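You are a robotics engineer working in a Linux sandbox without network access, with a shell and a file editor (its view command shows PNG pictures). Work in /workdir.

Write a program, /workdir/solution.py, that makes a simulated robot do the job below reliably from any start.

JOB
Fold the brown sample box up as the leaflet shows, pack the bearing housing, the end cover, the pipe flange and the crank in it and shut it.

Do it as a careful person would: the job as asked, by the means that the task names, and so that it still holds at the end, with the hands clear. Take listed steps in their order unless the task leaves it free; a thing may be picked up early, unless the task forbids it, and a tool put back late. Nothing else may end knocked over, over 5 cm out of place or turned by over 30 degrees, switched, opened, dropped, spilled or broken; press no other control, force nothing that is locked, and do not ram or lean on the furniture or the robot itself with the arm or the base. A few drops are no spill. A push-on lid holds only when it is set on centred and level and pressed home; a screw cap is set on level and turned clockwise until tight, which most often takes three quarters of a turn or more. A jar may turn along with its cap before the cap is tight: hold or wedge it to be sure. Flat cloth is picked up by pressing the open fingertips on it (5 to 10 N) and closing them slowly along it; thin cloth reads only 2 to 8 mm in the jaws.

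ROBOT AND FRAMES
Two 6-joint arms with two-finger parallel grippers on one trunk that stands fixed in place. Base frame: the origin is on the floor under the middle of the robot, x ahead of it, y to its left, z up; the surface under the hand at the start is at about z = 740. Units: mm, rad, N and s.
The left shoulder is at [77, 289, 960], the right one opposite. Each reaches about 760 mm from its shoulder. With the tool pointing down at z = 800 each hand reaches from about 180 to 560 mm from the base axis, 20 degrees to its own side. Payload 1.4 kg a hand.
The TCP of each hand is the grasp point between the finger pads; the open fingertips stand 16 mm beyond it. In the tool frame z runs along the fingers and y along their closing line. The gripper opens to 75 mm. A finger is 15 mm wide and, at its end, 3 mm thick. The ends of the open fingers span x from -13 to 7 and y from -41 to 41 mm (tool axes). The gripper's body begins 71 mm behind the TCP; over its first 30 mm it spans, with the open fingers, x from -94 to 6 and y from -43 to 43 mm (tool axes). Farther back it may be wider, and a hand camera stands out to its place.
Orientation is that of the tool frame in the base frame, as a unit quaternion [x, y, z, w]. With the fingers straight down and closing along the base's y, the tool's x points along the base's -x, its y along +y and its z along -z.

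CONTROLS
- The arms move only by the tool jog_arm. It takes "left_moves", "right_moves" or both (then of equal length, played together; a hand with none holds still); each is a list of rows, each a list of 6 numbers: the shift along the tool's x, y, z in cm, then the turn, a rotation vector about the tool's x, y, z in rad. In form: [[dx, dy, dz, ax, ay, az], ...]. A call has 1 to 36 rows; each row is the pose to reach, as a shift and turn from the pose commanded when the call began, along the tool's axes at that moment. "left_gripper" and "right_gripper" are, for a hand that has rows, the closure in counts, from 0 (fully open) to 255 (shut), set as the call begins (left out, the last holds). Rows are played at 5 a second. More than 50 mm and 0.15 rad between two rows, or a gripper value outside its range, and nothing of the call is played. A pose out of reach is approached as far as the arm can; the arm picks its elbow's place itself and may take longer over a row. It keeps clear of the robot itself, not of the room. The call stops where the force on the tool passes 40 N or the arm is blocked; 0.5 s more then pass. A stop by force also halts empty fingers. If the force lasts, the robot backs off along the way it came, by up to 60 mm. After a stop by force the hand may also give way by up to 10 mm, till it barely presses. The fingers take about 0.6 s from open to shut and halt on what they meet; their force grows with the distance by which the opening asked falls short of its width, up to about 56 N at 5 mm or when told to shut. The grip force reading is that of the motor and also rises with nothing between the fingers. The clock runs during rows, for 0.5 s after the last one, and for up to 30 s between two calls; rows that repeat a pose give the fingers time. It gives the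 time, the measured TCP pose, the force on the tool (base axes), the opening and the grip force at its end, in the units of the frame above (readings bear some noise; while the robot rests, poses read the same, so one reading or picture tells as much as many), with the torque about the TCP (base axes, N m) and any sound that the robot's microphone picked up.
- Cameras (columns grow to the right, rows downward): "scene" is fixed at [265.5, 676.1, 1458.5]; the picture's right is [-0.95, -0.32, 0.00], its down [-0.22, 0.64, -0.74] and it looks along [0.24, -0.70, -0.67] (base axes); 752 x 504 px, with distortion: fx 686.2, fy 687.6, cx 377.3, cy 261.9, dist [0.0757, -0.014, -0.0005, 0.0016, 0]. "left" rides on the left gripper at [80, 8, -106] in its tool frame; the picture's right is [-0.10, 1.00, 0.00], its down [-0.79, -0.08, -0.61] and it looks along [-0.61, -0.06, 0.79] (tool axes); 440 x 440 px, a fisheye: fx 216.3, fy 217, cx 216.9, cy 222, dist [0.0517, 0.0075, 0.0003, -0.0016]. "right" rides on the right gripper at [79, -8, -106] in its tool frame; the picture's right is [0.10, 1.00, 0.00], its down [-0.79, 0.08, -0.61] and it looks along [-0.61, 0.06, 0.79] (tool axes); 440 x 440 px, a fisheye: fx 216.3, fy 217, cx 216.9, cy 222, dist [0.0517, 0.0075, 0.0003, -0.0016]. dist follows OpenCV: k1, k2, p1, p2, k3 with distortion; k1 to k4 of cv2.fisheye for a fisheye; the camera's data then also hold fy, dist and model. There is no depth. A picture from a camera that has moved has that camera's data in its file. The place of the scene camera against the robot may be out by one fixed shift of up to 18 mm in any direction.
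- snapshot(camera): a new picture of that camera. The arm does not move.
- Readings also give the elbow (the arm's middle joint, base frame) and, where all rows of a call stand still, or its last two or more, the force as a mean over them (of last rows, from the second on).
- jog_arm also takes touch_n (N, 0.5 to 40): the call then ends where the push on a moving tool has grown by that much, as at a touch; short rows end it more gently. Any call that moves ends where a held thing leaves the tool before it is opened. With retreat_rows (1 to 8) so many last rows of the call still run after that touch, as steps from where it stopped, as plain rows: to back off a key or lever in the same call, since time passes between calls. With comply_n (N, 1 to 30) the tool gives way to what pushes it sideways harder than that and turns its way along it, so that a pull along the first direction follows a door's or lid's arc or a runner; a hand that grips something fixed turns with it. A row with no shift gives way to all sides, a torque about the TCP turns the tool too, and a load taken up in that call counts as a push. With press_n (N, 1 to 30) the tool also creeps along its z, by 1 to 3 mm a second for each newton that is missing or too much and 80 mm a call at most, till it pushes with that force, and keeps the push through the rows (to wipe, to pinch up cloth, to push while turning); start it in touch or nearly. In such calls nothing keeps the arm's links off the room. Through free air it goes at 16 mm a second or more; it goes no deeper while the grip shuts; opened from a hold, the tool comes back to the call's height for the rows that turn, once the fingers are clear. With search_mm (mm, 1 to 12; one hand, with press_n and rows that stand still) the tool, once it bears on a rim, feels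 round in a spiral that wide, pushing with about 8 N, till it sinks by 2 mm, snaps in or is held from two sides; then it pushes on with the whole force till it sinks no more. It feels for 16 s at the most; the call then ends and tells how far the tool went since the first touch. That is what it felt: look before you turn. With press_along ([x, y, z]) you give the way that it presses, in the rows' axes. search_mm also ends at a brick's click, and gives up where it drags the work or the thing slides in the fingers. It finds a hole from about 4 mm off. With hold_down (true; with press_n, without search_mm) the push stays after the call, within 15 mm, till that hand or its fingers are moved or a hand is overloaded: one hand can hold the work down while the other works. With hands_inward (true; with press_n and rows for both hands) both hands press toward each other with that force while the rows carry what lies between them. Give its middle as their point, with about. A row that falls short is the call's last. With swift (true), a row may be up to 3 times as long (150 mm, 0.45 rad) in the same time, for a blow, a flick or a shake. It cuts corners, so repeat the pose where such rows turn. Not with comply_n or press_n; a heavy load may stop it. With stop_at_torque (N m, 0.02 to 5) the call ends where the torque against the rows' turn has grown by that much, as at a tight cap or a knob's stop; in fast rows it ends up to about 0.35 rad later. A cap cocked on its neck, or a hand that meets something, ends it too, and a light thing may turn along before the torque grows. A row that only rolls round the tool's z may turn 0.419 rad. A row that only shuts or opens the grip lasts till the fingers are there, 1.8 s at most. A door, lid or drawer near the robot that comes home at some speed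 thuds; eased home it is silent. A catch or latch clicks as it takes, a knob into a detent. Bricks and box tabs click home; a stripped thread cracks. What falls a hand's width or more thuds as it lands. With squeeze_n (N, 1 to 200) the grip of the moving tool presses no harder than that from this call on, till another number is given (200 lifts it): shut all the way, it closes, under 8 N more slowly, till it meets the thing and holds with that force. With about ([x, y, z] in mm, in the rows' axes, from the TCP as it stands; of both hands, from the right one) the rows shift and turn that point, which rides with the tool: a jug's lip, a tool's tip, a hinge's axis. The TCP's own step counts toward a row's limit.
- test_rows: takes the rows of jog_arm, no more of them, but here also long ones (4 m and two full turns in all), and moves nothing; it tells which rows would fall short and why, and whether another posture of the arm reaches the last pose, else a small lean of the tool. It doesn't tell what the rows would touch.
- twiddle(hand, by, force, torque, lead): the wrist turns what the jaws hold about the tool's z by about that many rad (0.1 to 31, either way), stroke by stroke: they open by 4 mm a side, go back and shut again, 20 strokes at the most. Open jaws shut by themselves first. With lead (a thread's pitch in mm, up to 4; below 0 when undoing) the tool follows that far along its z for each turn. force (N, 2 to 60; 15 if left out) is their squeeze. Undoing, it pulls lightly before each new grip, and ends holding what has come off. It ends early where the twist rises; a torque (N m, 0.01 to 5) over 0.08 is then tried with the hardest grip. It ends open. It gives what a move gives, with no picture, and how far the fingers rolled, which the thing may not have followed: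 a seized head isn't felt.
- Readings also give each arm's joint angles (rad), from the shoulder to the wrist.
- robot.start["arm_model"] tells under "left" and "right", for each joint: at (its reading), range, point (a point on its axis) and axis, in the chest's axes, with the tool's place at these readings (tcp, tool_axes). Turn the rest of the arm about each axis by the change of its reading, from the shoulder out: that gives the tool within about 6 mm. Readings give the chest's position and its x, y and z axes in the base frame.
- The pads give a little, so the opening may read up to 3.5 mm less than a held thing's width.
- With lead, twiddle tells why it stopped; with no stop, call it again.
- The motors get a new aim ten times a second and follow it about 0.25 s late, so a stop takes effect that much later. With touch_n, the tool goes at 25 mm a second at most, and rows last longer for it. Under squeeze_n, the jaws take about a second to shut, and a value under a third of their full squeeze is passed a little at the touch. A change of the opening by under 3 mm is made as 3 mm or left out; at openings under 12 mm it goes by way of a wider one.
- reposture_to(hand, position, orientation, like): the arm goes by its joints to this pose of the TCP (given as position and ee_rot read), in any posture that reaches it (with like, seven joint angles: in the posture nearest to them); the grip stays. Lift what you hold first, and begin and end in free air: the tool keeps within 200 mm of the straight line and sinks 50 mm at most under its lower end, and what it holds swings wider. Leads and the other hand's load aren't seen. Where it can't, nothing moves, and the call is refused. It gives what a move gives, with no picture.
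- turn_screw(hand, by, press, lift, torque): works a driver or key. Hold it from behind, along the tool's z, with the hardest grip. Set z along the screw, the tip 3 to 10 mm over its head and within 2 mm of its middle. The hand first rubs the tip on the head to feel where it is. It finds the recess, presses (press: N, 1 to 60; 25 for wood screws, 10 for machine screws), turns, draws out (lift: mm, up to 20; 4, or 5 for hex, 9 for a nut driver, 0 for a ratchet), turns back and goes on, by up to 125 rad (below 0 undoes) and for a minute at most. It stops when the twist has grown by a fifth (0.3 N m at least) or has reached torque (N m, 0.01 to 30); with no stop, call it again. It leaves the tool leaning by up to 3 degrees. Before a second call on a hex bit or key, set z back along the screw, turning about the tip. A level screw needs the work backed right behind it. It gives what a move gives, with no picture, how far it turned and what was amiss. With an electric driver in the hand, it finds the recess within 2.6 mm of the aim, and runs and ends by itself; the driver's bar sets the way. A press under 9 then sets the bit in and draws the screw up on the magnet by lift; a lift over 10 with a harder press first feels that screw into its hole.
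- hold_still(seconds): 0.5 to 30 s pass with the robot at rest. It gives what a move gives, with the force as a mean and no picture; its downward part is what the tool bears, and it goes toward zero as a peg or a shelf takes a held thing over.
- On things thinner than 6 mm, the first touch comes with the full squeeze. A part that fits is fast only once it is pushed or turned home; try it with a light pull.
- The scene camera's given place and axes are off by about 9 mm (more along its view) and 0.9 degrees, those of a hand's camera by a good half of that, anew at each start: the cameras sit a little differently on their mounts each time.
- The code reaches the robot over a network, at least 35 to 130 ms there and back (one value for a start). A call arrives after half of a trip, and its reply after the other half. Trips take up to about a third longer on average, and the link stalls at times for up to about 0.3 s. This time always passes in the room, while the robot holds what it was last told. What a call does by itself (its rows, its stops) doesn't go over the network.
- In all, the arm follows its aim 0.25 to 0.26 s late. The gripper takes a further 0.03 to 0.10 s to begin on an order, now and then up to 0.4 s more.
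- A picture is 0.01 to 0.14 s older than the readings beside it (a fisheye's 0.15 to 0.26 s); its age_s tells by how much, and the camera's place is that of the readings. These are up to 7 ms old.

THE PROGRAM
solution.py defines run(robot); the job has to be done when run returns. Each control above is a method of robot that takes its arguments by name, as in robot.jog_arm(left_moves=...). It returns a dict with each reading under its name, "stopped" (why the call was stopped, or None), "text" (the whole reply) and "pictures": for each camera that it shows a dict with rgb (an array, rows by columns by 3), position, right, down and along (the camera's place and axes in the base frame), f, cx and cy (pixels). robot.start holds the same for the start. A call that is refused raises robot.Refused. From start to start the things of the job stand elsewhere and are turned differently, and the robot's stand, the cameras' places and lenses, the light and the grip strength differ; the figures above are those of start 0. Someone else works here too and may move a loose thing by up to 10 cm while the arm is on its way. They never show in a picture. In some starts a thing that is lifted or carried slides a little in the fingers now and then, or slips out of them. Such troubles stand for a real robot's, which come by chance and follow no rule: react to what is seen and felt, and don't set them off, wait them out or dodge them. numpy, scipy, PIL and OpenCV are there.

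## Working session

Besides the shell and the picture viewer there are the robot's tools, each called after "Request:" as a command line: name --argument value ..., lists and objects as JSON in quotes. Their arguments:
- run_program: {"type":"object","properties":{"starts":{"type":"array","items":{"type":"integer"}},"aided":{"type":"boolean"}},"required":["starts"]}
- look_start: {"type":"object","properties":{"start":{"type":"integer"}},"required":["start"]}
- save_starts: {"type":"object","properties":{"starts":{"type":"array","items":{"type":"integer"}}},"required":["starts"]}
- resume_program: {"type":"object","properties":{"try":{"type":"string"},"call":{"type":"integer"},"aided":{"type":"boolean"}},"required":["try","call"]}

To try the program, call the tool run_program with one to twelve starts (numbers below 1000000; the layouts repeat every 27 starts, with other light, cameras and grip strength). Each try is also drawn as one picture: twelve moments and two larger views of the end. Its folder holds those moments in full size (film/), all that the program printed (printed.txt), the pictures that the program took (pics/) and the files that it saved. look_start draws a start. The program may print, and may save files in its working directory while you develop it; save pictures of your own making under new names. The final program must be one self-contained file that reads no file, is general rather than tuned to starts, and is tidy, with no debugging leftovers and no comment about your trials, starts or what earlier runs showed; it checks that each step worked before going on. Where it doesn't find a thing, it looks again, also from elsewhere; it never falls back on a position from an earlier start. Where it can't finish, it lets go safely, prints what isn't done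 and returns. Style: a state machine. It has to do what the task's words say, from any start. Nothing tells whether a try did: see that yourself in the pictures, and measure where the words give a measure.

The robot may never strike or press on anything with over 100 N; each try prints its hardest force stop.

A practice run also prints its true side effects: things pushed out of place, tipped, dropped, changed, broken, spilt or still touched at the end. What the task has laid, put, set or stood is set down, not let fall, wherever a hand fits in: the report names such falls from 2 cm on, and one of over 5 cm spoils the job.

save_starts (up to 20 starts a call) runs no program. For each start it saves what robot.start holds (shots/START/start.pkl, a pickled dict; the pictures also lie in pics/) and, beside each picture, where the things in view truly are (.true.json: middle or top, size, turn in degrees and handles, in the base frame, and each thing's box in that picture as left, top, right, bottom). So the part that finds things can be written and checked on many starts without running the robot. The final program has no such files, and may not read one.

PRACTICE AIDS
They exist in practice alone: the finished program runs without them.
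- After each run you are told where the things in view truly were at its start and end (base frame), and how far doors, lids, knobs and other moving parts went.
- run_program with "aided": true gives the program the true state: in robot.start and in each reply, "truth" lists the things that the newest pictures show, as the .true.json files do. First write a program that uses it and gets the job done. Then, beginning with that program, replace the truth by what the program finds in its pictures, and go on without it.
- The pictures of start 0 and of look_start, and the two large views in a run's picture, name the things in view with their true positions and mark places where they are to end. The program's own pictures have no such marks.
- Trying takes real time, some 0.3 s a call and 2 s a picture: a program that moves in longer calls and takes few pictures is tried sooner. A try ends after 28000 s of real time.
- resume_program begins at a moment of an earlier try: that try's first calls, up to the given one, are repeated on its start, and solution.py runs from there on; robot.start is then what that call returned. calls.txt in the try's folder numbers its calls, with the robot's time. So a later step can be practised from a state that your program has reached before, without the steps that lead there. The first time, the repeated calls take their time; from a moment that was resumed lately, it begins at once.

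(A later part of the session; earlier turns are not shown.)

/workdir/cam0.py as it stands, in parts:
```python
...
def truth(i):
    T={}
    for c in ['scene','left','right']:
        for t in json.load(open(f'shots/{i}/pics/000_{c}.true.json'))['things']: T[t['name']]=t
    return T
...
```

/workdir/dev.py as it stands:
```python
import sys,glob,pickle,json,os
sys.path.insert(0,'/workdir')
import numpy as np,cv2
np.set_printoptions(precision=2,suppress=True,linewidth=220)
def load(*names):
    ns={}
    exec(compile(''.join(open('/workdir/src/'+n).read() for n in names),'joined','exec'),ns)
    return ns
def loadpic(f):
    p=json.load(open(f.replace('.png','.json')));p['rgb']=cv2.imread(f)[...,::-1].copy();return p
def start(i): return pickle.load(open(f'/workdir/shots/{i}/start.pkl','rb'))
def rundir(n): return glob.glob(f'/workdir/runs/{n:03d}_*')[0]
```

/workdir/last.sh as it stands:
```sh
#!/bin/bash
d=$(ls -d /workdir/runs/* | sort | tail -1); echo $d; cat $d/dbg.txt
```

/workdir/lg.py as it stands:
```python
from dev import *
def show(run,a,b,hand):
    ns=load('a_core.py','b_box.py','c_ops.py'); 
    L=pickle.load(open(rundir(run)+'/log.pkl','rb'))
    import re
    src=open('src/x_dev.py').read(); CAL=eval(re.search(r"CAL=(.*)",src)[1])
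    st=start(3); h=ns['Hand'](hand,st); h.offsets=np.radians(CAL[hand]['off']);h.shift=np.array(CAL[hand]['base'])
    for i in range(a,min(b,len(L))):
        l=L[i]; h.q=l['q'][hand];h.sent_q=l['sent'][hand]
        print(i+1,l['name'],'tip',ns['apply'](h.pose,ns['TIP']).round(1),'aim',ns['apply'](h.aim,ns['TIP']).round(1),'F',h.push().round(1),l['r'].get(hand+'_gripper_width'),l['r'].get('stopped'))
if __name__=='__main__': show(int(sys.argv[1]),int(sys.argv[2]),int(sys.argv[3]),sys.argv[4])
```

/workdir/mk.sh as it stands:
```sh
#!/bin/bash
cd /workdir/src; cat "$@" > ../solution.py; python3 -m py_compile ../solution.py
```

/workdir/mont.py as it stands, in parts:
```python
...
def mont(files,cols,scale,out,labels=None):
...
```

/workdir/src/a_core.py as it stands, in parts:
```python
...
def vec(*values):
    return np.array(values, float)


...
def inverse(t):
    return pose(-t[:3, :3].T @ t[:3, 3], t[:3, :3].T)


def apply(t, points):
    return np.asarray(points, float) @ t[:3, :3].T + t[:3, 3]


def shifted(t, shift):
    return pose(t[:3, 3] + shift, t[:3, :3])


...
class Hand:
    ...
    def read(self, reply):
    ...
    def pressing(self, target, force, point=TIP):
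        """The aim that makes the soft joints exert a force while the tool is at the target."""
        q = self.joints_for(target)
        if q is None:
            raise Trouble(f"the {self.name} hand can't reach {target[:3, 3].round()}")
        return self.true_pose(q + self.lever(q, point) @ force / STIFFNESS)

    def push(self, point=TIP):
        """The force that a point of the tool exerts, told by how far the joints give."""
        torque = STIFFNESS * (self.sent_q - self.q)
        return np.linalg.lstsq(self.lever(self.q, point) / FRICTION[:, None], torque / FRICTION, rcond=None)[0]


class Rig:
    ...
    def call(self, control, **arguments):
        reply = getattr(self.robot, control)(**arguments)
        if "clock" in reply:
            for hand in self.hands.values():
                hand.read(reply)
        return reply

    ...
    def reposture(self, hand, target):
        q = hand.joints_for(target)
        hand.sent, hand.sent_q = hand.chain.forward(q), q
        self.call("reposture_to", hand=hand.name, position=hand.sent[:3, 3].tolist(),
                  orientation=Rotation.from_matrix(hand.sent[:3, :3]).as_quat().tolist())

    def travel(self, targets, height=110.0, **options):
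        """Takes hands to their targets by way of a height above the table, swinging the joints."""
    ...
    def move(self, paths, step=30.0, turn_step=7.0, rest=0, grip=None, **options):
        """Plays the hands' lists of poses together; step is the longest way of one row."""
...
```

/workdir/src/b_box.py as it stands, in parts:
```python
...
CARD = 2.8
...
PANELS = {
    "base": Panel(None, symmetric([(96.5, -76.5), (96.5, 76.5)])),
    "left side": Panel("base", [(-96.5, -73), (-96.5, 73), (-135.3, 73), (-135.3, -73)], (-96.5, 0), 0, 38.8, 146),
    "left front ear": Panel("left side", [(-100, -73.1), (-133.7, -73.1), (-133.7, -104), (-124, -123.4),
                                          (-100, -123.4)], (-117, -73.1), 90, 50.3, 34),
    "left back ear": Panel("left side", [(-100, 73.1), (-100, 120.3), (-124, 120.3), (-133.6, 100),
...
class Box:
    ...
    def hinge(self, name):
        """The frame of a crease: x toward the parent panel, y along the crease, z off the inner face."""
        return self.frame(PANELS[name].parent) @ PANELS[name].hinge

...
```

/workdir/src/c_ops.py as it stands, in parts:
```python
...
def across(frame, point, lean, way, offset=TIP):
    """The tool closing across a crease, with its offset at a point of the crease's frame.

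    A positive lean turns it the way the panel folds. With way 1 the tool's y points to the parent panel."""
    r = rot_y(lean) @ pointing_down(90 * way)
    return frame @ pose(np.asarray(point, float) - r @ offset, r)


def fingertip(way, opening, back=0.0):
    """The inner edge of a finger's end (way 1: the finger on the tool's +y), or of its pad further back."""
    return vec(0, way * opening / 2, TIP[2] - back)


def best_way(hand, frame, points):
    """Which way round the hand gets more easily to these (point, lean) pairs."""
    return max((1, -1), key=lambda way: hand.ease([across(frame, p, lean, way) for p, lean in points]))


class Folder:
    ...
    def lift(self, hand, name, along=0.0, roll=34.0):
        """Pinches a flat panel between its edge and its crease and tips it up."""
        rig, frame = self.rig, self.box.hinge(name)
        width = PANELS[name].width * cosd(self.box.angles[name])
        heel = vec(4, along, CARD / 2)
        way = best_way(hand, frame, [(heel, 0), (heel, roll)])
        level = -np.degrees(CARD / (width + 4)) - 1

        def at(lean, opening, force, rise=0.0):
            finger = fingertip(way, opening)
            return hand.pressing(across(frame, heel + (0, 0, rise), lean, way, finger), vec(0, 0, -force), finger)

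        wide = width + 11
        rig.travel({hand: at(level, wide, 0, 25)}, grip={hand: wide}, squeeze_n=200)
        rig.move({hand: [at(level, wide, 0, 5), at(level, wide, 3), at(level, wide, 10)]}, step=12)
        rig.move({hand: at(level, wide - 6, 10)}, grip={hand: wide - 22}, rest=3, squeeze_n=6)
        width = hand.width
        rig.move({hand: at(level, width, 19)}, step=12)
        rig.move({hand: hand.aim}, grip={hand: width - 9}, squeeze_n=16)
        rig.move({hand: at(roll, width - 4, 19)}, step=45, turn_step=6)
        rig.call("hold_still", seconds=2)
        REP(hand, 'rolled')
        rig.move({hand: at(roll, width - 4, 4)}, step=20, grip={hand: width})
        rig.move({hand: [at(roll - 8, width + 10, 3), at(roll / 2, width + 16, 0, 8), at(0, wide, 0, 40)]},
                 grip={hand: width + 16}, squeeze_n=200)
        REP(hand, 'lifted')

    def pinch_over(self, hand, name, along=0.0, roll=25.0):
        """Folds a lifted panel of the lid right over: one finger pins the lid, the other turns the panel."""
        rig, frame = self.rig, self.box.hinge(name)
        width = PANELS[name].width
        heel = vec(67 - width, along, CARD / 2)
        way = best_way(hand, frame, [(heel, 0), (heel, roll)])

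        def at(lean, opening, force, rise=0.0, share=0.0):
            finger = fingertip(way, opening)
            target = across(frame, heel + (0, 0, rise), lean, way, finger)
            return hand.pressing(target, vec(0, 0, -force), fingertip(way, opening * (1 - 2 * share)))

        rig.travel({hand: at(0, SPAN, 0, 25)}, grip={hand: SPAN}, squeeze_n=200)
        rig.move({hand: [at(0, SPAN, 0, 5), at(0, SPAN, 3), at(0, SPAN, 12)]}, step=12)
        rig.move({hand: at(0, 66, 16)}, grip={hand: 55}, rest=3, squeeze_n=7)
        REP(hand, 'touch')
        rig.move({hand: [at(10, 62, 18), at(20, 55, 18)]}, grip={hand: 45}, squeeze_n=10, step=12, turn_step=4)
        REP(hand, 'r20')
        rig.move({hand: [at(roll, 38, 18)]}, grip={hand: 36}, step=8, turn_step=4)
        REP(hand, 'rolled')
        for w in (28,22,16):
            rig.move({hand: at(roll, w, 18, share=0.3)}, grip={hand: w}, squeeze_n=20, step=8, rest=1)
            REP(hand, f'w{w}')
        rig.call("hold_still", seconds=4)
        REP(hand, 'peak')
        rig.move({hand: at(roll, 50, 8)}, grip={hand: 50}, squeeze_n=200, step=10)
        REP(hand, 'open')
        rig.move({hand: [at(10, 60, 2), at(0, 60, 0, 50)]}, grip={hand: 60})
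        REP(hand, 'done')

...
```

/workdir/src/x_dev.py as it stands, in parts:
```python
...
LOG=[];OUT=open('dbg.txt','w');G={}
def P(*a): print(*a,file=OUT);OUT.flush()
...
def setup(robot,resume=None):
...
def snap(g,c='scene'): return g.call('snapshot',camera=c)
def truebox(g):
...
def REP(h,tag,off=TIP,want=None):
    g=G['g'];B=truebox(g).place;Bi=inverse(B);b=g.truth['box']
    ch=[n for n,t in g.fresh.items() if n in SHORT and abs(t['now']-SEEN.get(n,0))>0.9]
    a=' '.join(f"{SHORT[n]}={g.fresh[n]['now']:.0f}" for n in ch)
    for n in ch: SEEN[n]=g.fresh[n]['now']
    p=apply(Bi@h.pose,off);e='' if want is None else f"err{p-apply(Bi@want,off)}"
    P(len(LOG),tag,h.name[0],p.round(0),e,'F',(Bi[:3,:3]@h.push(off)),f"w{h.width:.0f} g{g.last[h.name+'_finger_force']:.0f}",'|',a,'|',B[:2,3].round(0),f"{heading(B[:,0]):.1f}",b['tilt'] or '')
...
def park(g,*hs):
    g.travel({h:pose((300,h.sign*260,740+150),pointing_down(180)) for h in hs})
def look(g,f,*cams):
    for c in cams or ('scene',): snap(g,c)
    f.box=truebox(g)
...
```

View /workdir/runs/033_start3/film.png

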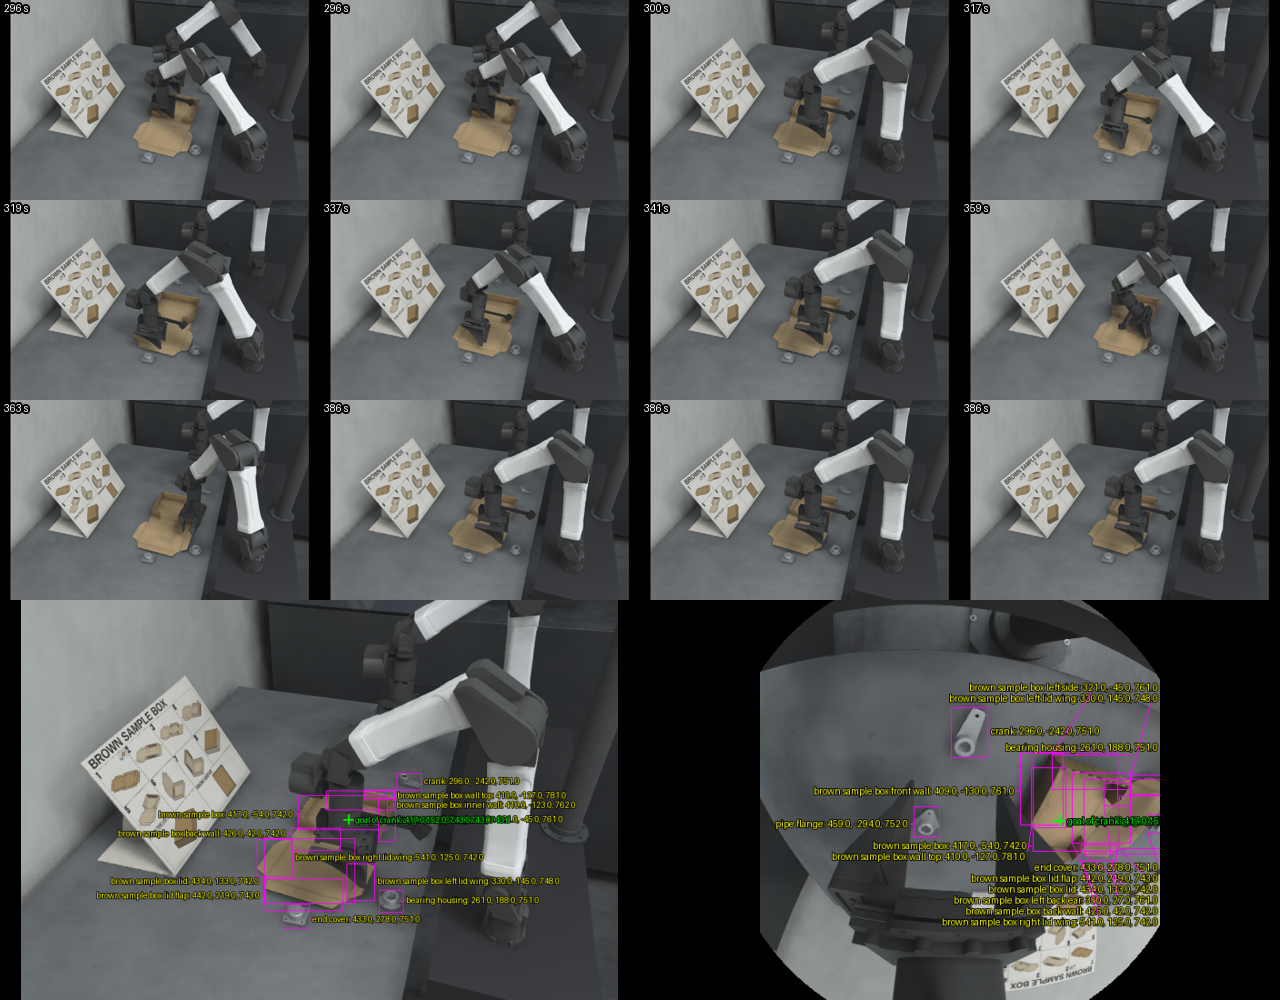

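```bash
cd /workdir && python3 lg.py 33 176 220 left
```

```text
177 jog_arm tip [394.2 234.2 740.1] aim [387.6 238.2 724. ] F [ -0.1   0.1 -10. ] 43.5 None
178 jog_arm tip [394.8 230.8 740.3] aim [387.5 234.8 724.3] F [-0.2  0.1 -9.8] 29.2 None
179 jog_arm tip [393.6 230.4 738.5] aim [381.5 237.  710.1] F [ -0.3   0.3 -17.9] 29.2 None
180 jog_arm tip [394.1 231.  738.8] aim [381.5 237.  710.1] F [ -0.3   0.2 -18.1] 28.2 None
181 jog_arm tip [392.7 221.6 745.1] aim [396.6 191.4 699.3] F [ -0.1  -0.9 -15.7] 19.9 None
182 hold_still tip [392.7 221.6 745.1] aim [396.6 191.4 699.3] F [ -0.1  -0.9 -15.7] 19.9 None
183 jog_arm tip [392.3 223.6 751.9] aim [393.7 212.4 738.8] F [-0.4 -1.  -4. ] 28.7 None
184 jog_arm tip [392.8 227.8 780.6] aim [393.3 229.4 782.8] F [0.1 0.  1.3] 45.7 None
185 snapshot tip [392.8 227.8 780.6] aim [393.3 229.4 782.8] F [0.1 0.  1.3] None None
186 jog_arm tip [395.4 210.9 770.2] aim [393.3 210.5 767.8] F [-0.2 -0.1 -1.4] 74.6 None
187 jog_arm tip [394.4 213.2 741.5] aim [386.  222.4 722.7] F [  0.1   1.6 -11.5] 74.6 None
188 jog_arm tip [394.3 208.  740.6] aim [383.2 220.8 716. ] F [  0.    2.1 -14.9] 63.8 None
189 jog_arm tip [393.5 199.1 748.7] aim [389.7 192.9 715.9] F [  0.    1.6 -15. ] 49.3 None
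190 jog_arm tip [393.  192.4 747.4] aim [392.6 176.1 709.7] F [  0.2   0.4 -15.2] 35.0 None
191 jog_arm tip [393.1 188.7 745.5] aim [393.5 167.2 706.4] F [  0.1  -0.5 -15.5] 26.4 None
192 jog_arm tip [393.3 186.6 744.7] aim [393.5 164.2 704.9] F [  0.1  -0.7 -15.7] 21.4 None
193 jog_arm tip [393.3 184.6 743.4] aim [393.5 161.1 703.4] F [  0.   -0.8 -15.4] 16.7 None
194 hold_still tip [393.5 184.9 743.5] aim [393.5 161.1 703.4] F [  0.   -0.9 -15.4] 16.7 None
195 jog_arm tip [394.6 201.6 753.2] aim [392.8 190.  735.2] F [-0.3 -0.7 -7.5] 49.1 None
196 jog_arm tip [394.4 202.3 791.2] aim [393.  203.  792.8] F [-0.1  0.1  0.9] 60.2 None
197 jog_arm tip [300.5 260.3 873. ] aim [300. 260. 874.] F [ 0.  -0.1  0.8] 60.2 None
198 snapshot tip [300.5 260.3 873. ] aim [300. 260. 874.] F [ 0.  -0.1  0.8] None None
199 snapshot tip [300.5 260.3 873. ] aim [300. 260. 874.] F [ 0.  -0.1  0.8] None None
200 jog_arm tip [302.3 127.9 769.3] aim [301.2 128.1 765.7] F [ 0.5  0.3 -2.5] 42.2 None
201 jog_arm tip [299.1 128.3 741.4] aim [281.  133.2 727.3] F [ -0.2   0.2 -10.7] 42.0 None
202 jog_arm tip [299.9 128.4 740.8] aim [284.5 132.9 727.5] F [  0.1   0.2 -10.8] 28.1 None
203 jog_arm tip [298.9 129.  739.2] aim [271.9 136.9 716.9] F [ -0.3   0.4 -19. ] 28.1 None
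204 jog_arm tip [299.5 128.3 739.5] aim [271.9 136.9 716.9] F [ -0.3   0.4 -19.3] 27.9 None
205 jog_arm tip [305.5 129.4 748.9] aim [347.4 109.2 694.2] F [  0.2  -0.2 -17.6] 27.5 None
206 hold_still tip [305.6 129.3 748.8] aim [347.4 109.2 694.2] F [  0.2  -0.2 -17.6] 27.5 None
207 jog_arm tip [305.  129.2 753.1] aim [319.4 123.9 737.1] F [ 0.8  0.  -4.4] 27.5 None
208 jog_arm tip [301.4 128.8 781.6] aim [301.1 128.1 782.7] F [ 0.1 -0.1  1.3] 44.5 None
209 snapshot tip [301.4 128.8 781.6] aim [301.1 128.1 782.7] F [ 0.1 -0.1  1.3] None None
210 jog_arm tip [318.8 124.7 770.1] aim [318.2 127.8 767.8] F [ 0.4  0.5 -2. ] 75.0 None
211 jog_arm tip [314.6 125.1 741.9] aim [292.6 133.1 725.7] F [ -1.3   0.4 -12.3] 75.0 None
212 jog_arm tip [318.6 125.  741.2] aim [289.9 134.2 720.1] F [ -1.9   0.4 -15.7] 61.5 None
213 jog_arm tip [324.2 125.4 750.5] aim [332.6 118.8 715.9] F [ -1.3   0.3 -16.8] 52.0 None
214 jog_arm tip [324.7 125.2 750. ] aim [353.5 114.7 707.4] F [  0.2   0.5 -16.3] 38.6 None
215 jog_arm tip [325.9 125.3 748. ] aim [364.  113.  703.9] F [  1.4   0.5 -16.1] 29.6 None
216 jog_arm tip [326.  125.6 748.2] aim [367.  112.8 702.2] F [  1.6   0.6 -16.4] 27.0 None
217 jog_arm tip [326.  125.4 748.1] aim [370.1 112.6 700.5] F [  1.9   0.7 -16.7] 27.0 None
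218 hold_still tip [326.6 125.  748.3] aim [370.1 112.6 700.5] F [  1.8   0.7 -16.8] 26.9 None
219 jog_arm tip [316.3 125.3 755.1] aim [338.9 121.8 734.3] F [ 1.7  1.  -7.4] 49.5 None
220 jog_arm tip [326.3 127.9 792.3] aim [325.6 127.4 792.8] F [ 0.1 -0.1  0.6] 60.4 None
```

```bash
cd /workdir && python3 - <<'E'
s=open('src/c_ops.py').read()
a=s.index("        rig.move({hand: at(0, 66, 16)}, grip={hand: 55}");b=s.index("        rig.call(\"hold_still\", seconds=4)\n        REP(hand, 'peak')\n        rig.move({hand: at(roll, 50, 8)}")
s=s[:a]+'''        rig.move({hand: at(0, 66, 18)}, grip={hand: 10}, rest=2, squeeze_n=5)
        REP(hand, 'touch')
        for r,w in ((12,60),(24,52),(roll,42)):
            rig.move({hand: at(r, w, 19)}, step=12, turn_step=3)
            REP(hand, f'r{r}')
        for w in (32,22,16):
            rig.move({hand: at(roll, w, 19, share=0.2)}, grip={hand: w-4}, squeeze_n=10 if w>25 else 18, step=8, rest=1)
            REP(hand, f'w{w}')
'''+s[b:]
s=s.replace("along=0.0, roll=25.0","along=0.0, roll=35.0")
s=s.replace('''        rig.move({hand: at(roll, width - 4, 19)}, step=45, turn_step=6)
''','''        REP(hand, 'pinched')
        for r in (0,5,15,roll):
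            rig.move({hand: at(r, width, 19)}, step=45, turn_step=6)
            REP(hand, f'r{r}')
''')
open('src/c_ops.py','w').write(s)
E
cat > src/e1.py <<'E'
VERBOSE=True
def experiment(robot):
    g=setup(robot,(30,171));L,R=g.left,g.right
    g.reposture(L,shifted(L.pose,(0,0,40)));f=Folder(g,None);park(g,L,R);look(g,f,'scene','left')
    for n,al in (('flap',-20),('left wing',-25)):
        f.lift(L,n,al);look(g,f)
        if f.box.angles[n]<10: f.lift(L,n,al-20);look(g,f)
        f.pinch_over(L,n,al);park(g,L);look(g,f,'scene','left')
E
./mk.sh a_core.py b_box.py c_ops.py x_dev.py e1.py
```

```text
(no output)
```

Request:
resume_program --try "030_start3" --call 171 --aided true

```text
start 3: the program ran to its end; ended at 417 s after 73 calls; force stops 0; side effects: none; picture: runs/034_start3/film.png
truly, at the start (base frame, mm): brown sample box middle [411.0, -25.0, 741.0], turned -83.0 degrees; bearing housing middle [277.0, 190.0, 751.0], turned -87.0 degrees; brown sample box inside top [413.0, -25.0, 743.0], turned -83.0 degrees; end cover middle [433.0, 278.0, 751.0], turned 3.0 degrees; pipe flange middle [459.0, -294.0, 752.0], turned -11.0 degrees; crank middle [296.0, -242.0, 751.0], turned 163.0 degrees; brown sample box right front ear middle [330.0, -153.0, 741.0], turned to 0.0 degrees (shut 90.0, open 0.0); brown sample box wall top middle [293.0, -40.0, 741.0], turned to 0.0 degrees (shut 90.0, open 0.0); brown sample box inner wall middle [271.0, -43.0, 741.0], turned to 0.0 degrees (shut 90.0, open 0.0); brown sample box front wall middle [316.0, -38.0, 741.0], turned to -0.0 degrees (shut 90.0, open 0.0); brown sample box right side middle [426.0, -140.0, 741.0], turned to 0.0 degrees (shut 90.0, open 0.0); brown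 sample box left front ear middle [299.0, 77.0, 741.0], turned to 0.0 degrees (shut 90.0, open 0.0); brown sample box left side middle [396.0, 90.0, 741.0], turned to 0.0 degrees (shut 90.0, open 0.0); brown sample box right back ear middle [521.0, -127.0, 741.0], turned to 0.0 degrees (shut 90.0, open 0.0); brown sample box back wall middle [507.0, -12.0, 741.0], turned to -0.0 degrees (shut 90.0, open 0.0); brown sample box left back ear middle [491.0, 102.0, 741.0], turned to 0.0 degrees (shut 90.0, open 0.0)
truly, at the end (base frame, mm): brown sample box middle [400.0, -53.0, 742.0], turned -3.0 degrees; bearing housing middle [261.0, 188.0, 751.0], turned -98.0 degrees; brown sample box inside top [400.0, -51.0, 743.0], turned -3.0 degrees; end cover middle [433.0, 278.0, 751.0], turned 3.0 degrees; pipe flange middle [459.0, -294.0, 752.0], turned -11.0 degrees; crank middle [296.0, -242.0, 751.0], turned 163.0 degrees; brown sample box left lid wing middle [305.0, 143.0, 742.0], turned to 3.1 degrees (shut 90.0, open 0.0); brown sample box lid flap middle [417.0, 220.0, 746.0], turned to 17.9 degrees (shut 90.0, open 0.0); brown sample box wall top middle [396.0, -127.0, 781.0], turned to 81.9 degrees (shut 90.0, open 0.0); brown sample box front wall middle [396.0, -130.0, 761.0], turned to 89.3 degrees (shut 90.0, open 0.0); brown sample box inner wall middle [396.0, -123.0, 762.0], turned to 96.9 degrees (shut 90.0, open 0.0); brown sample box lid middle [412.0, 134.0, 741.0], turned to 0.1 degrees (shut 90.0, open 0.0); brown sample box left side middle [304.0, -47.0, 761.0], turned to 90.4 degrees (shut 90.0, open 0.0); brown sample box left back ear middle [331.0, 25.0, 761.0], turned to 88.3 degrees (shut 90.0, open 0.0); brown sample box back wall middle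 [406.0, 43.0, 742.0], turned to -0.1 degrees (shut 90.0, open 0.0); brown sample box right lid wing middle [518.0, 130.0, 742.0], turned to 0.5 degrees (shut 90.0, open 0.0)
truly, parts that move: brown sample box right front ear turns from 90 (shut) to 0 (open) degrees: 0 at the start, 0 to 0 on the way, 0 at the end; brown sample box wall top turns from 90 (shut) to 0 (open) degrees: 0 at the start, 0 to 81.9 on the way, 81.9 at the end; brown sample box inner wall turns from 90 (shut) to 0 (open) degrees: 0 at the start, 0 to 97 on the way, 96.9 at the end; brown sample box front wall turns from 90 (shut) to 0 (open) degrees: -0 at the start, -0 to 89.3 on the way, 89.3 at the end; brown sample box right side turns from 90 (shut) to 0 (open) degrees: 0 at the start, 0 to 90 on the way, 90 at the end; brown sample box left front ear turns from 90 (shut) to 0 (open) degrees: 0 at the start, 0 to 89.5 on the way, 89.5 at the end; brown sample box left side turns from 90 (shut) to 0 (open) degrees: 0 at the start, 0 to 90.4 on the way, 90.4 at the end; brown sample box right back ear turns from 90 (shut) to 0 (open) degrees: 0 at the start, 0 to 79.2 on the way, 79.1 at the end
```

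```bash
cd /workdir && ./last.sh
```

```text
/workdir/runs/034_start3
180 pinched l [-23. 275.  -1.]  F [ -0.2   0.3 -18.1] w30 g13 | T=82 LB=88 F=89 I=97 RB=79 | [404. -46.] -2.6 
181 r0 l [-23. 275.   0.]  F [ -0.3   0.4 -17.5] w30 g13 | FL=5 | [404. -46.] -2.6 
182 r5 l [-23. 274.   2.]  F [ -0.2   0.3 -17.1] w29 g15 | FL=11 | [404. -46.] -2.6 
183 r15 l [-23. 273.   4.]  F [ -0.    0.1 -16.4] w28 g14 | FL=20 | [404. -46.] -2.6 
184 r34.0 l [-23. 270.   8.]  F [  0.   -1.  -15.2] w28 g12 | FL=38 | [404. -46.] -2.6 
185 rolled l [-23. 269.   8.]  F [  0.1  -0.8 -15.5] w27 g15 |  | [404. -46.] -2.6 
187 lifted l [-22. 282.  42.]  F [ 0.2 -0.2  0.3] w46 g0 | FL=17 | [403. -52.] -2.2 
191 touch l [-20. 259.   0.]  F [ -0.1   2.3 -16.8] w62 g10 |  | [403. -50.] -2.2 
192 r12 l [-20. 258.   6.]  F [ -0.    1.7 -16.2] w55 g4 | FL=37 | [403. -52.] -2.2 
193 r24 l [-22. 245.   7.]  F [  0.1   1.2 -15.5] w34 g0 | FL=18 | [404. -50.] -2.6 
194 r35.0 l [-22. 235.   4.]  F [  0.2   0.3 -14.1] w11 g0 |  | [404. -48.] -2.6 
195 w32 l [-21. 240.   8.]  F [  0.   -1.6 -15.5] w27 g0 |  | [404. -48.] -2.2 
196 w22 l [-21. 237.   5.]  F [  0.1  -1.9 -15.7] w19 g0 |  | [404. -48.] -2.2 
197 w16 l [-21. 233.   3.]  F [ -0.1  -1.8 -15.7] w10 g0 |  | [404. -48.] -2.2 
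198 peak l [-20. 233.   3.]  F [ -0.1  -1.8 -15.7] w10 g0 |  | [404. -48.] -2.2 
199 open l [-20. 249.  17.]  F [-0.7 -1.5 -7.7] w49 g0 |  | [404. -48.] -2.2 
200 done l [-20. 252.  51.]  F [-0.2 -0.1  1.2] w60 g0 |  | [404. -50.] -2.2 
208 pinched l [-109.  172.   -0.]  F [ -0.3   0.7 -19.6] w26 g15 | LS=90 | [403. -49.] -1.9 
209 r0 l [-109.  172.    1.]  F [ -0.5   0.6 -18.9] w26 g14 | LW=6 | [403. -49.] -1.9 
210 r5 l [-108.  172.    3.]  F [ -0.5   0.4 -18.9] w26 g14 | LW=11 | [403. -49.] -1.9 
211 r15 l [-105.  171.    4.]  F [ -0.4   0.2 -17.4] w19 g0 | LW=0 | [402. -49.] -2.1 
212 r34.0 l [-102.  172.    6.]  F [  0.4  -0.3 -16.2] w17 g0 |  | [402. -49.] -2.1 
213 rolled l [-102.  172.    6.]  F [  0.4  -0.3 -16.2] w17 g0 |  | [402. -49.] -2.1 
215 lifted l [-113.  171.   42.]  F [-0.1 -0.   0.8] w42 g0 |  | [405. -50.] -3.1 
221 pinched l [-109.  152.   -0.]  F [ -0.2   0.4 -19.4] w28 g15 |  | [403. -50.] -2.9 
222 r0 l [-109.  152.    1.]  F [ -0.6   0.4 -18.8] w28 g14 | LW=6 | [403. -50.] -2.9 
223 r5 l [-109.  152.    2.]  F [ -0.7   0.3 -18.1] w28 g14 | LW=10 | [403. -50.] -2.9 
224 r15 l [-107.  153.    4.]  F [ -0.7   0.  -17.1] w24 g0 | LW=2 | [403. -50.] -3.1 
225 r34.0 l [-101.  153.    7.]  F [  0.1  -0.2 -16.6] w20 g0 |  | [403. -50.] -2.8 
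226 rolled l [-101.  153.    6.]  F [  0.1  -0.2 -16.5] w20 g0 |  | [403. -50.] -2.8 
228 lifted l [-113.  154.   42.]  F [-0.1 -0.2  1.1] w44 g0 |  | [407. -52.] -3.7 
232 touch l [-92. 171.   1.]  F [ -2.3   0.  -17.4] w64 g7 |  | [405. -52.] -3.8 
233 r12 l [-79. 171.   4.]  F [ -2.6  -0.3 -16.3] w40 g0 |  | [403. -53.] -3.6 
234 r24 l [-68. 172.   4.]  F [ -1.9  -0.5 -15. ] w20 g0 |  | [401. -53.] -3.7 
235 r35.0 l [-62. 173.   3.]  F [ -0.8  -0.3 -15. ] w9 g0 |  | [400. -53.] -3.3 
236 w32 l [-68. 174.   8.]  F [  0.6  -0.1 -16.9] w27 g0 |  | [400. -53.] -3.3 
237 w22 l [-63. 174.   5.]  F [  0.7  -0.2 -17.2] w17 g0 |  | [400. -53.] -3.3 
238 w16 l [-61. 174.   4.]  F [  0.8  -0.1 -16.9] w13 g0 |  | [400. -53.] -3.3 
239 peak l [-62. 173.   4.]  F [  0.8  -0.  -16.9] w13 g0 |  | [400. -53.] -3.3 
240 open l [-78. 172.  18.]  F [ 0.8  0.5 -7.1] w49 g0 |  | [400. -53.] -3.3 
241 done l [-79. 175.  53.]  F [ 0.2 -0.2  0. ] w60 g0 |  | [400. -53.] -3.5 
```

```bash
cd /workdir && cat > src/e1.py <<'E'
def trial(f,hand,name,along,S,level,press,inside=4,pre=10):
    rig, frame = f.rig, f.box.hinge(name);g=rig
    width = PANELS[name].width
    heel = vec(inside, along, CARD / 2)
    way = best_way(hand, frame, [(heel, 0), (heel, 30)])
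    def at(lean, opening, force, rise=0.0):
        finger = fingertip(way, opening)
        return hand.pressing(across(frame, heel + (0, 0, rise), lean, way, finger), vec(0, 0, -force), finger)
    wide = width + 7+inside
    rig.move({hand: at(level, wide, 0, 25)}, grip={hand: wide}, squeeze_n=200)
    rig.move({hand: [at(level, wide, 0, 5), at(level, wide, 3), at(level, wide, pre)]}, step=12)
    rig.move({hand: at(level, wide - 6, pre)}, grip={hand: 10}, rest=3, squeeze_n=6)
    w0=w=hand.width
    rig.move({hand: at(level, w, press)}, step=12, squeeze_n=S)
    w1=hand.width
    rig.move({hand: at(16, w, press)}, step=45, turn_step=6)
    A=[]
    for k in range(5):
        A.append(f"{g.truth[name]['now']:.0f}/{hand.width:.1f}")
        if hand.width<w-6: break
        rig.call('hold_still',seconds=1)
    P(name,'S',S,'lev',level,'press',press,'pre',pre,f'w {w0:.1f} {w1:.1f}',A)
    rig.move({hand: [at(5, w, 6),at(0, wide, 0, 25)]}, grip={hand: wide}, squeeze_n=200)
    look(g,f)
def experiment(robot):
    g=setup(robot,(30,171));L,R=g.left,g.right
    g.reposture(L,shifted(L.pose,(0,0,40)));f=Folder(g,None);park(g,L,R);look(g,f,'scene','left')
    for n,al in (('left wing',-25),('flap',-20)):
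        fr=f.box.hinge(n);g.travel({L:across(fr,(-15,al,40),0,best_way(L,fr,[((4,al,0),0),((4,al,0),30)]))})
        for S,lev,press in ((6,-6,14),(9,-6,14),(12,-6,19),(16,-6,19),(9,-10,14),(12,-10,19),(16,-10,19),(9,-3,14),(9,-6,8),(9,-14,14)):
            trial(f,L,n,al,S,lev,press)
E
./mk.sh a_core.py b_box.py c_ops.py x_dev.py e1.py
```

```text
(no output)
```

Request:
resume_program --try "030_start3" --call 171 --aided true

```text
start 3: the program ran to its end; ended at 340 s after 35 calls; force stops 1, the hardest at 40 N; side effects: none; picture: runs/035_start3/film.png
truly, at the start (base frame, mm): brown sample box middle [411.0, -25.0, 741.0], turned -83.0 degrees; bearing housing middle [277.0, 190.0, 751.0], turned -87.0 degrees; brown sample box inside top [413.0, -25.0, 743.0], turned -83.0 degrees; end cover middle [433.0, 278.0, 751.0], turned 3.0 degrees; pipe flange middle [459.0, -294.0, 752.0], turned -11.0 degrees; crank middle [296.0, -242.0, 751.0], turned 163.0 degrees; brown sample box right front ear middle [330.0, -153.0, 741.0], turned to 0.0 degrees (shut 90.0, open 0.0); brown sample box wall top middle [293.0, -40.0, 741.0], turned to 0.0 degrees (shut 90.0, open 0.0); brown sample box inner wall middle [271.0, -43.0, 741.0], turned to 0.0 degrees (shut 90.0, open 0.0); brown sample box front wall middle [316.0, -38.0, 741.0], turned to -0.0 degrees (shut 90.0, open 0.0); brown sample box right side middle [426.0, -140.0, 741.0], turned to 0.0 degrees (shut 90.0, open 0.0); brown sample box left front ear middle [299.0, 77.0, 741.0], turned to 0.0 degrees (shut 90.0, open 0.0); brown sample box left side middle [396.0, 90.0, 741.0], turned to 0.0 degrees (shut 90.0, open 0.0); brown sample box right back ear middle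 [521.0, -127.0, 741.0], turned to 0.0 degrees (shut 90.0, open 0.0); brown sample box back wall middle [507.0, -12.0, 741.0], turned to -0.0 degrees (shut 90.0, open 0.0); brown sample box left back ear middle [491.0, 102.0, 741.0], turned to 0.0 degrees (shut 90.0, open 0.0)
truly, at the end (base frame, mm): brown sample box middle [399.0, -46.0, 742.0], turned -2.0 degrees; bearing housing middle [257.0, 188.0, 751.0], turned -98.0 degrees; brown sample box inside top [399.0, -44.0, 743.0], turned -2.0 degrees; end cover middle [433.0, 278.0, 751.0], turned 3.0 degrees; pipe flange middle [459.0, -294.0, 752.0], turned -11.0 degrees; crank middle [296.0, -242.0, 751.0], turned 163.0 degrees; brown sample box left lid wing middle [299.0, 147.0, 742.0], turned to 0.3 degrees (shut 90.0, open 0.0); brown sample box left back ear middle [327.0, 30.0, 761.0], turned to 88.4 degrees (shut 90.0, open 0.0); brown sample box lid middle [405.0, 141.0, 741.0], turned to 0.0 degrees (shut 90.0, open 0.0); brown sample box back wall middle [402.0, 50.0, 742.0], turned to -0.1 degrees (shut 90.0, open 0.0); brown sample box lid flap middle [408.0, 228.0, 742.0], turned to 0.2 degrees (shut 90.0, open 0.0); brown sample box left side middle [302.0, -43.0, 761.0], turned to 90.4 degrees (shut 90.0, open 0.0); brown sample box wall top middle [396.0, -119.0, 781.0], turned to 81.9 degrees (shut 90.0, open 0.0); brown sample box right back ear middle [476.0, 29.0, 761.0], turned to 79.2 degrees (shut 90.0, open 0.0); brown sample box front wall middle [396.0, -123.0, 761.0], turned to 89.3 degrees (shut 90.0, open 0.0); brown sample box inner wall middle [396.0, -116.0, 762.0], turned to 96.9 degrees (shut 90.0, open 0.0)
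truly, parts that move: brown sample box right front ear turns from 90 (shut) to 0 (open) degrees: 0 at the start, 0 to 0 on the way, 0 at the end; brown sample box wall top turns from 90 (shut) to 0 (open) degrees: 0 at the start, 0 to 81.9 on the way, 81.9 at the end; brown sample box inner wall turns from 90 (shut) to 0 (open) degrees: 0 at the start, 0 to 97 on the way, 96.9 at the end; brown sample box front wall turns from 90 (shut) to 0 (open) degrees: -0 at the start, -0 to 89.3 on the way, 89.3 at the end; brown sample box right side turns from 90 (shut) to 0 (open) degrees: 0 at the start, 0 to 90 on the way, 90 at the end; brown sample box left front ear turns from 90 (shut) to 0 (open) degrees: 0 at the start, 0 to 89.5 on the way, 89.5 at the end; brown sample box left side turns from 90 (shut) to 0 (open) degrees: 0 at the start, 0 to 90.4 on the way, 90.4 at the end; brown sample box right back ear turns from 90 (shut) to 0 (open) degrees: 0 at the start, 0 to 79.2 on the way, 79.2 at the end
```

```bash
cd /workdir && ./last.sh
```

```text
/workdir/runs/035_start3
left wing S 6 lev -6 press 14 pre 10 w 25.3 25.3 ['0/10.0']
left wing S 9 lev -6 press 14 pre 10 w 26.0 24.0 ['0/11.2']
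left wing S 12 lev -6 press 19 pre 10 w 26.4 24.8 ['0/11.2']
left wing S 16 lev -6 press 19 pre 10 w 27.4 27.2 ['0/11.1']
Traceback (most recent call last):
  File "solution.py", line 752, in run
    try: experiment(robot)
         ~~~~~~~~~~^^^^^^^
  File "solution.py", line 791, in experiment
    trial(f,L,n,al,S,lev,press)
    ~~~~~^^^^^^^^^^^^^^^^^^^^^^
  File "solution.py", line 771, in trial
    rig.move({hand: [at(level, wide, 0, 5), at(level, wide, 3), at(level, wide, pre)]}, step=12)
    ~~~~~~~~^^^^^^^^^^^^^^^^^^^^^^^^^^^^^^^^^^^^^^^^^^^^^^^^^^^^^^^^^^^^^^^^^^^^^^^^^^^^^^^^^^^^
  File "solution.py", line 319, in move
    self.play({h: r[first:first + 36] for h, r in rows.items()}, options)
    ~~~~~~~~~^^^^^^^^^^^^^^^^^^^^^^^^^^^^^^^^^^^^^^^^^^^^^^^^^^^^^^^^^^^^
  File "solution.py", line 339, in play
    raise Trouble(stop)
<run_path>.Trouble: stopped in row 4 (left hand): the force on the tool passed its limit at 40 N (the readings are from after the stop); the commanded pose is now the measured one
```

```bash
cd /workdir && cat > src/e1.py <<'E'
def trial(f,hand,name,along,S,level,press,inside=4,pre=10):
    rig, frame = f.rig, f.box.hinge(name);g=rig
    width = PANELS[name].width
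    heel = vec(inside, along, CARD / 2)
    way = best_way(hand, frame, [(heel, 0), (heel, 30)])
    def at(lean, opening, force, rise=0.0):
        finger = fingertip(way, opening)
        return hand.pressing(across(frame, heel + (0, 0, rise), lean, way, finger), vec(0, 0, -force), finger)
    def rep(t):
        snap(g,hand.name);fr=inverse(truebox(g).hinge(name))@hand.pose
        P(len(LOG),t,'A',apply(fr,fingertip(way,hand.width))[::2],'B',apply(fr,fingertip(-way,hand.width))[::2],f"w{hand.width:.1f} g{g.last[hand.name+'_finger_force']:.0f} ang {g.truth[name]['now']:.0f}",f.box.hinge(name)[:3,:3].T@hand.push(),g.last[hand.name+'_contact_force'],truebox(g).place[:2,3])
    wide = width + 7+inside
    rig.move({hand: at(level, wide, 0, 25)}, grip={hand: wide}, squeeze_n=200)
    rig.move({hand: [at(level, wide, 0, 5), at(level, wide, 3), at(level, wide, pre)]}, step=12)
    rep('down')
    rig.move({hand: at(level, wide - 6, pre)}, grip={hand: 10}, squeeze_n=6)
    rep('close')
    for k in range(2):
        rig.call('hold_still',seconds=1);rep('wait')
    w=hand.width
    rig.move({hand: at(level, w, press)}, step=12, squeeze_n=S);rep('press')
    for r in (2,9,16):
        rig.move({hand: at(r, w, press)}, step=45, turn_step=6);rep(f'r{r}')
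    rig.move({hand: [at(5, w, 6),at(0, wide, 0, 25)]}, grip={hand: wide}, squeeze_n=200)
    look(g,f)
def experiment(robot):
    g=setup(robot,(30,171));L,R=g.left,g.right
    g.reposture(L,shifted(L.pose,(0,0,40)));f=Folder(g,None);park(g,L,R);look(g,f,'scene','left')
    for n,al in (('left wing',-5),):
        fr=f.box.hinge(n);g.travel({L:across(fr,(-15,al,40),0,best_way(L,fr,[((4,al,0),0),((4,al,0),30)]))})
        trial(f,L,n,al,12,-6,19)
        trial(f,L,n,al,12,-3,22,inside=12,pre=16)
E
./mk.sh a_core.py b_box.py c_ops.py x_dev.py e1.py
```

```text
(no output)
```

Request:
resume_program --try "030_start3" --call 171 --aided true

```text
start 3: the program ran to its end; ended at 333 s after 43 calls; force stops 0; side effects: none; picture: runs/036_start3/film.png
truly, at the start (base frame, mm): brown sample box middle [411.0, -25.0, 741.0], turned -83.0 degrees; bearing housing middle [277.0, 190.0, 751.0], turned -87.0 degrees; brown sample box inside top [413.0, -25.0, 743.0], turned -83.0 degrees; end cover middle [433.0, 278.0, 751.0], turned 3.0 degrees; pipe flange middle [459.0, -294.0, 752.0], turned -11.0 degrees; crank middle [296.0, -242.0, 751.0], turned 163.0 degrees; brown sample box right front ear middle [330.0, -153.0, 741.0], turned to 0.0 degrees (shut 90.0, open 0.0); brown sample box wall top middle [293.0, -40.0, 741.0], turned to 0.0 degrees (shut 90.0, open 0.0); brown sample box inner wall middle [271.0, -43.0, 741.0], turned to 0.0 degrees (shut 90.0, open 0.0); brown sample box front wall middle [316.0, -38.0, 741.0], turned to -0.0 degrees (shut 90.0, open 0.0); brown sample box right side middle [426.0, -140.0, 741.0], turned to 0.0 degrees (shut 90.0, open 0.0); brown sample box left front ear middle [299.0, 77.0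, 741.0], turned to 0.0 degrees (shut 90.0, open 0.0); brown sample box left side middle [396.0, 90.0, 741.0], turned to 0.0 degrees (shut 90.0, open 0.0); brown sample box right back ear middle [521.0, -127.0, 741.0], turned to 0.0 degrees (shut 90.0, open 0.0); brown sample box back wall middle [507.0, -12.0, 741.0], turned to -0.0 degrees (shut 90.0, open 0.0); brown sample box left back ear middle [491.0, 102.0, 741.0], turned to 0.0 degrees (shut 90.0, open 0.0)
truly, at the end (base frame, mm): brown sample box middle [399.0, -47.0, 742.0], turned -2.0 degrees; bearing housing middle [261.0, 188.0, 751.0], turned -98.0 degrees; brown sample box inside top [399.0, -46.0, 743.0], turned -2.0 degrees; end cover middle [433.0, 278.0, 751.0], turned 3.0 degrees; pipe flange middle [459.0, -294.0, 752.0], turned -11.0 degrees; crank middle [296.0, -242.0, 751.0], turned 163.0 degrees; brown sample box left lid wing middle [300.0, 146.0, 743.0], turned to 4.3 degrees (shut 90.0, open 0.0); brown sample box lid middle [406.0, 140.0, 741.0], turned to 0.1 degrees (shut 90.0, open 0.0); brown sample box left back ear middle [328.0, 29.0, 761.0], turned to 88.4 degrees (shut 90.0, open 0.0); brown sample box lid flap middle [409.0, 226.0, 742.0], turned to 0.2 degrees (shut 90.0, open 0.0); brown sample box back wall middle [403.0, 49.0, 742.0], turned to -0.1 degrees (shut 90.0, open 0.0); brown sample box left side middle [303.0, -44.0, 761.0], turned to 90.4 degrees (shut 90.0, open 0.0); brown sample box wall top middle [396.0, -121.0, 781.0], turned to 81.9 degrees (shut 90.0, open 0.0); brown sample box front wall middle [396.0, -124.0, 761.0], turned to 89.3 degrees (shut 90.0, open 0.0); brown sample box inner wall middle [397.0, -117.0, 762.0], turned to 96.9 degrees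 (shut 90.0, open 0.0); brown sample box right back ear middle [476.0, 27.0, 761.0], turned to 79.2 degrees (shut 90.0, open 0.0)
truly, parts that move: brown sample box right front ear turns from 90 (shut) to 0 (open) degrees: 0 at the start, 0 to 0 on the way, 0 at the end; brown sample box wall top turns from 90 (shut) to 0 (open) degrees: 0 at the start, 0 to 81.9 on the way, 81.9 at the end; brown sample box inner wall turns from 90 (shut) to 0 (open) degrees: 0 at the start, 0 to 97 on the way, 96.9 at the end; brown sample box front wall turns from 90 (shut) to 0 (open) degrees: -0 at the start, -0 to 89.3 on the way, 89.3 at the end; brown sample box right side turns from 90 (shut) to 0 (open) degrees: 0 at the start, 0 to 90 on the way, 90 at the end; brown sample box left front ear turns from 90 (shut) to 0 (open) degrees: 0 at the start, 0 to 89.5 on the way, 89.5 at the end; brown sample box left side turns from 90 (shut) to 0 (open) degrees: 0 at the start, 0 to 90.4 on the way, 90.4 at the end; brown sample box right back ear turns from 90 (shut) to 0 (open) degrees: 0 at the start, 0 to 79.2 on the way, 79.2 at the end
```

```bash
cd /workdir && ./last.sh; ls runs/036_start3/pics | grep png | tr '\n' ' '; cat mont.py
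```

```text
/workdir/runs/036_start3
179 down A [0.7 2.2] B [-40.9  -1.5] w41.8 g0 ang 0 [  0.2   0.5 -12.1] [1.7, 0.2, 9.6] [403.4 -47.9]
181 close A [-5.9  0.5] B [-31.6  -1.6] w25.8 g11 ang 0 [  0.2   0.5 -10.9] [-3.9, 3.0, 11.1] [402.4 -47.3]
183 wait A [-5.7  0.7] B [-31.3  -1.4] w25.7 g10 ang 0 [  0.4   0.5 -11.4] [-1.1, 2.0, 10.1] [402.4 -47.3]
185 wait A [-5.7  0.7] B [-31.3  -1.4] w25.7 g10 ang 0 [  0.4   0.5 -11.4] [-2.2, 0.6, 9.6] [402.4 -47.3]
187 press A [-6.3 -1.1] B [-32.   -2.6] w25.7 g10 ang 1 [  0.1   0.7 -19.8] [-4.1, 0.0, 18.5] [402.4 -47.3]
189 r2 A [-5.4 -0.1] B [-31.1   1.6] w25.7 g10 ang 8 [ -0.4   0.5 -19.1] [-4.0, 1.1, 16.8] [402.4 -47.3]
191 r9 A [-5.  -0.4] B [-14.8   1.3] w10.0 g0 ang 0 [ -0.7   0.1 -17.1] [-0.4, -0.9, 13.7] [401.1 -47.6]
193 r16 A [-4.3  0.1] B [-13.8   2.9] w9.9 g0 ang 0 [ -0.5   0.1 -16.6] [-4.3, 2.3, 15.5] [401.1 -47.6]
198 down A [ 6.  -0.5] B [-44.  -2.] w50.0 g0 ang 0 [ -1.2   0.1 -15.5] [-1.0, -0.4, 14.7] [401.9 -47.2]
200 close A [ 7.3 -0.3] B [-32.8  -1.8] w40.1 g1 ang 0 [ -1.2   0.  -15.8] [2.3, -0.6, 13.2] [401.1 -47.4]
202 wait A [7.4 0. ] B [-31.4  -1.6] w38.8 g8 ang 0 [ -1.2   0.1 -15.9] [0.3, 0.6, 14.1] [400.9 -47.4]
204 wait A [7.4 0. ] B [-31.4  -1.6] w38.8 g8 ang 0 [ -1.2   0.1 -15.9] [-1.3, -0.8, 14.4] [400.9 -47.4]
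206 press A [ 7.3 -0.8] B [-31.5  -2.2] w38.8 g8 ang 1 [ -1.6   0.2 -21.6] [-4.4, 0.8, 19.9] [400.9 -47.4]
208 r2 A [ 7.4 -0.9] B [-31.    0.9] w38.4 g8 ang 7 [ -1.7   0.1 -20.7] [-3.6, 1.0, 21.2] [400.9 -47.4]
210 r9 A [ 8.4 -0.7] B [-29.2   5.5] w38.1 g13 ang 16 [ -1.7  -0.1 -20.5] [-5.0, 0.7, 21.1] [400.9 -47.4]
212 r16 A [ 9.  -0.3] B [-7.9  4.3] w17.5 g0 ang 4 [ -1.7  -0.5 -19.2] [0.1, -1.2, 16.8] [399.4 -47.3]
212_scene.png 215_scene.png 216_left.png 220_left.png 222_left.png 224_left.png 226_left.png 228_left.png 230_left.png 233_left.png 235_left.png 237_scene.png 240_left.png 242_left.png 244_left.png 246_left.png 248_left.png 250_left.png 252_left.png 254_left.png 256_scene.png import sys,cv2,numpy as np
def mont(files,cols,scale,out,labels=None):
    ims=[cv2.imread(f) if isinstance(f,str) else f for f in files]
    ims=[cv2.resize(i,None,fx=scale,fy=scale,interpolation=cv2.INTER_AREA if scale<1 else cv2.INTER_CUBIC) for i in ims]
    h=max(i.shape[0] for i in ims);w=max(i.shape[1] for i in ims)
    rows=(len(ims)+cols-1)//cols
    M=np.zeros((rows*h,cols*w,3),np.uint8)
    for k,i in enumerate(ims):
        r,c=divmod(k,cols); M[r*h:r*h+i.shape[0],c*w:c*w+i.shape[1]]=i
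        if labels: cv2.putText(M,str(labels[k]),(c*w+4,r*h+16),0,0.55,(0,255,255),2)
    cv2.imwrite(out,M)
```

```bash
cd /workdir && python3 - <<'E'
from mont import *
fs=[220,222,228,230,233,240,246,248,250,252,254]
ims=[]
for n in fs:
    im=cv2.imread(f'runs/036_start3/pics/{n}_left.png')
    c=im[170:250,165:275].astype(float);c=np.clip((c/255)**0.7*300,0,255).astype(np.uint8)
    ims.append(c)
mont(ims,3,4,'v/a.png',fs)
E
```

```text
(no output)
```

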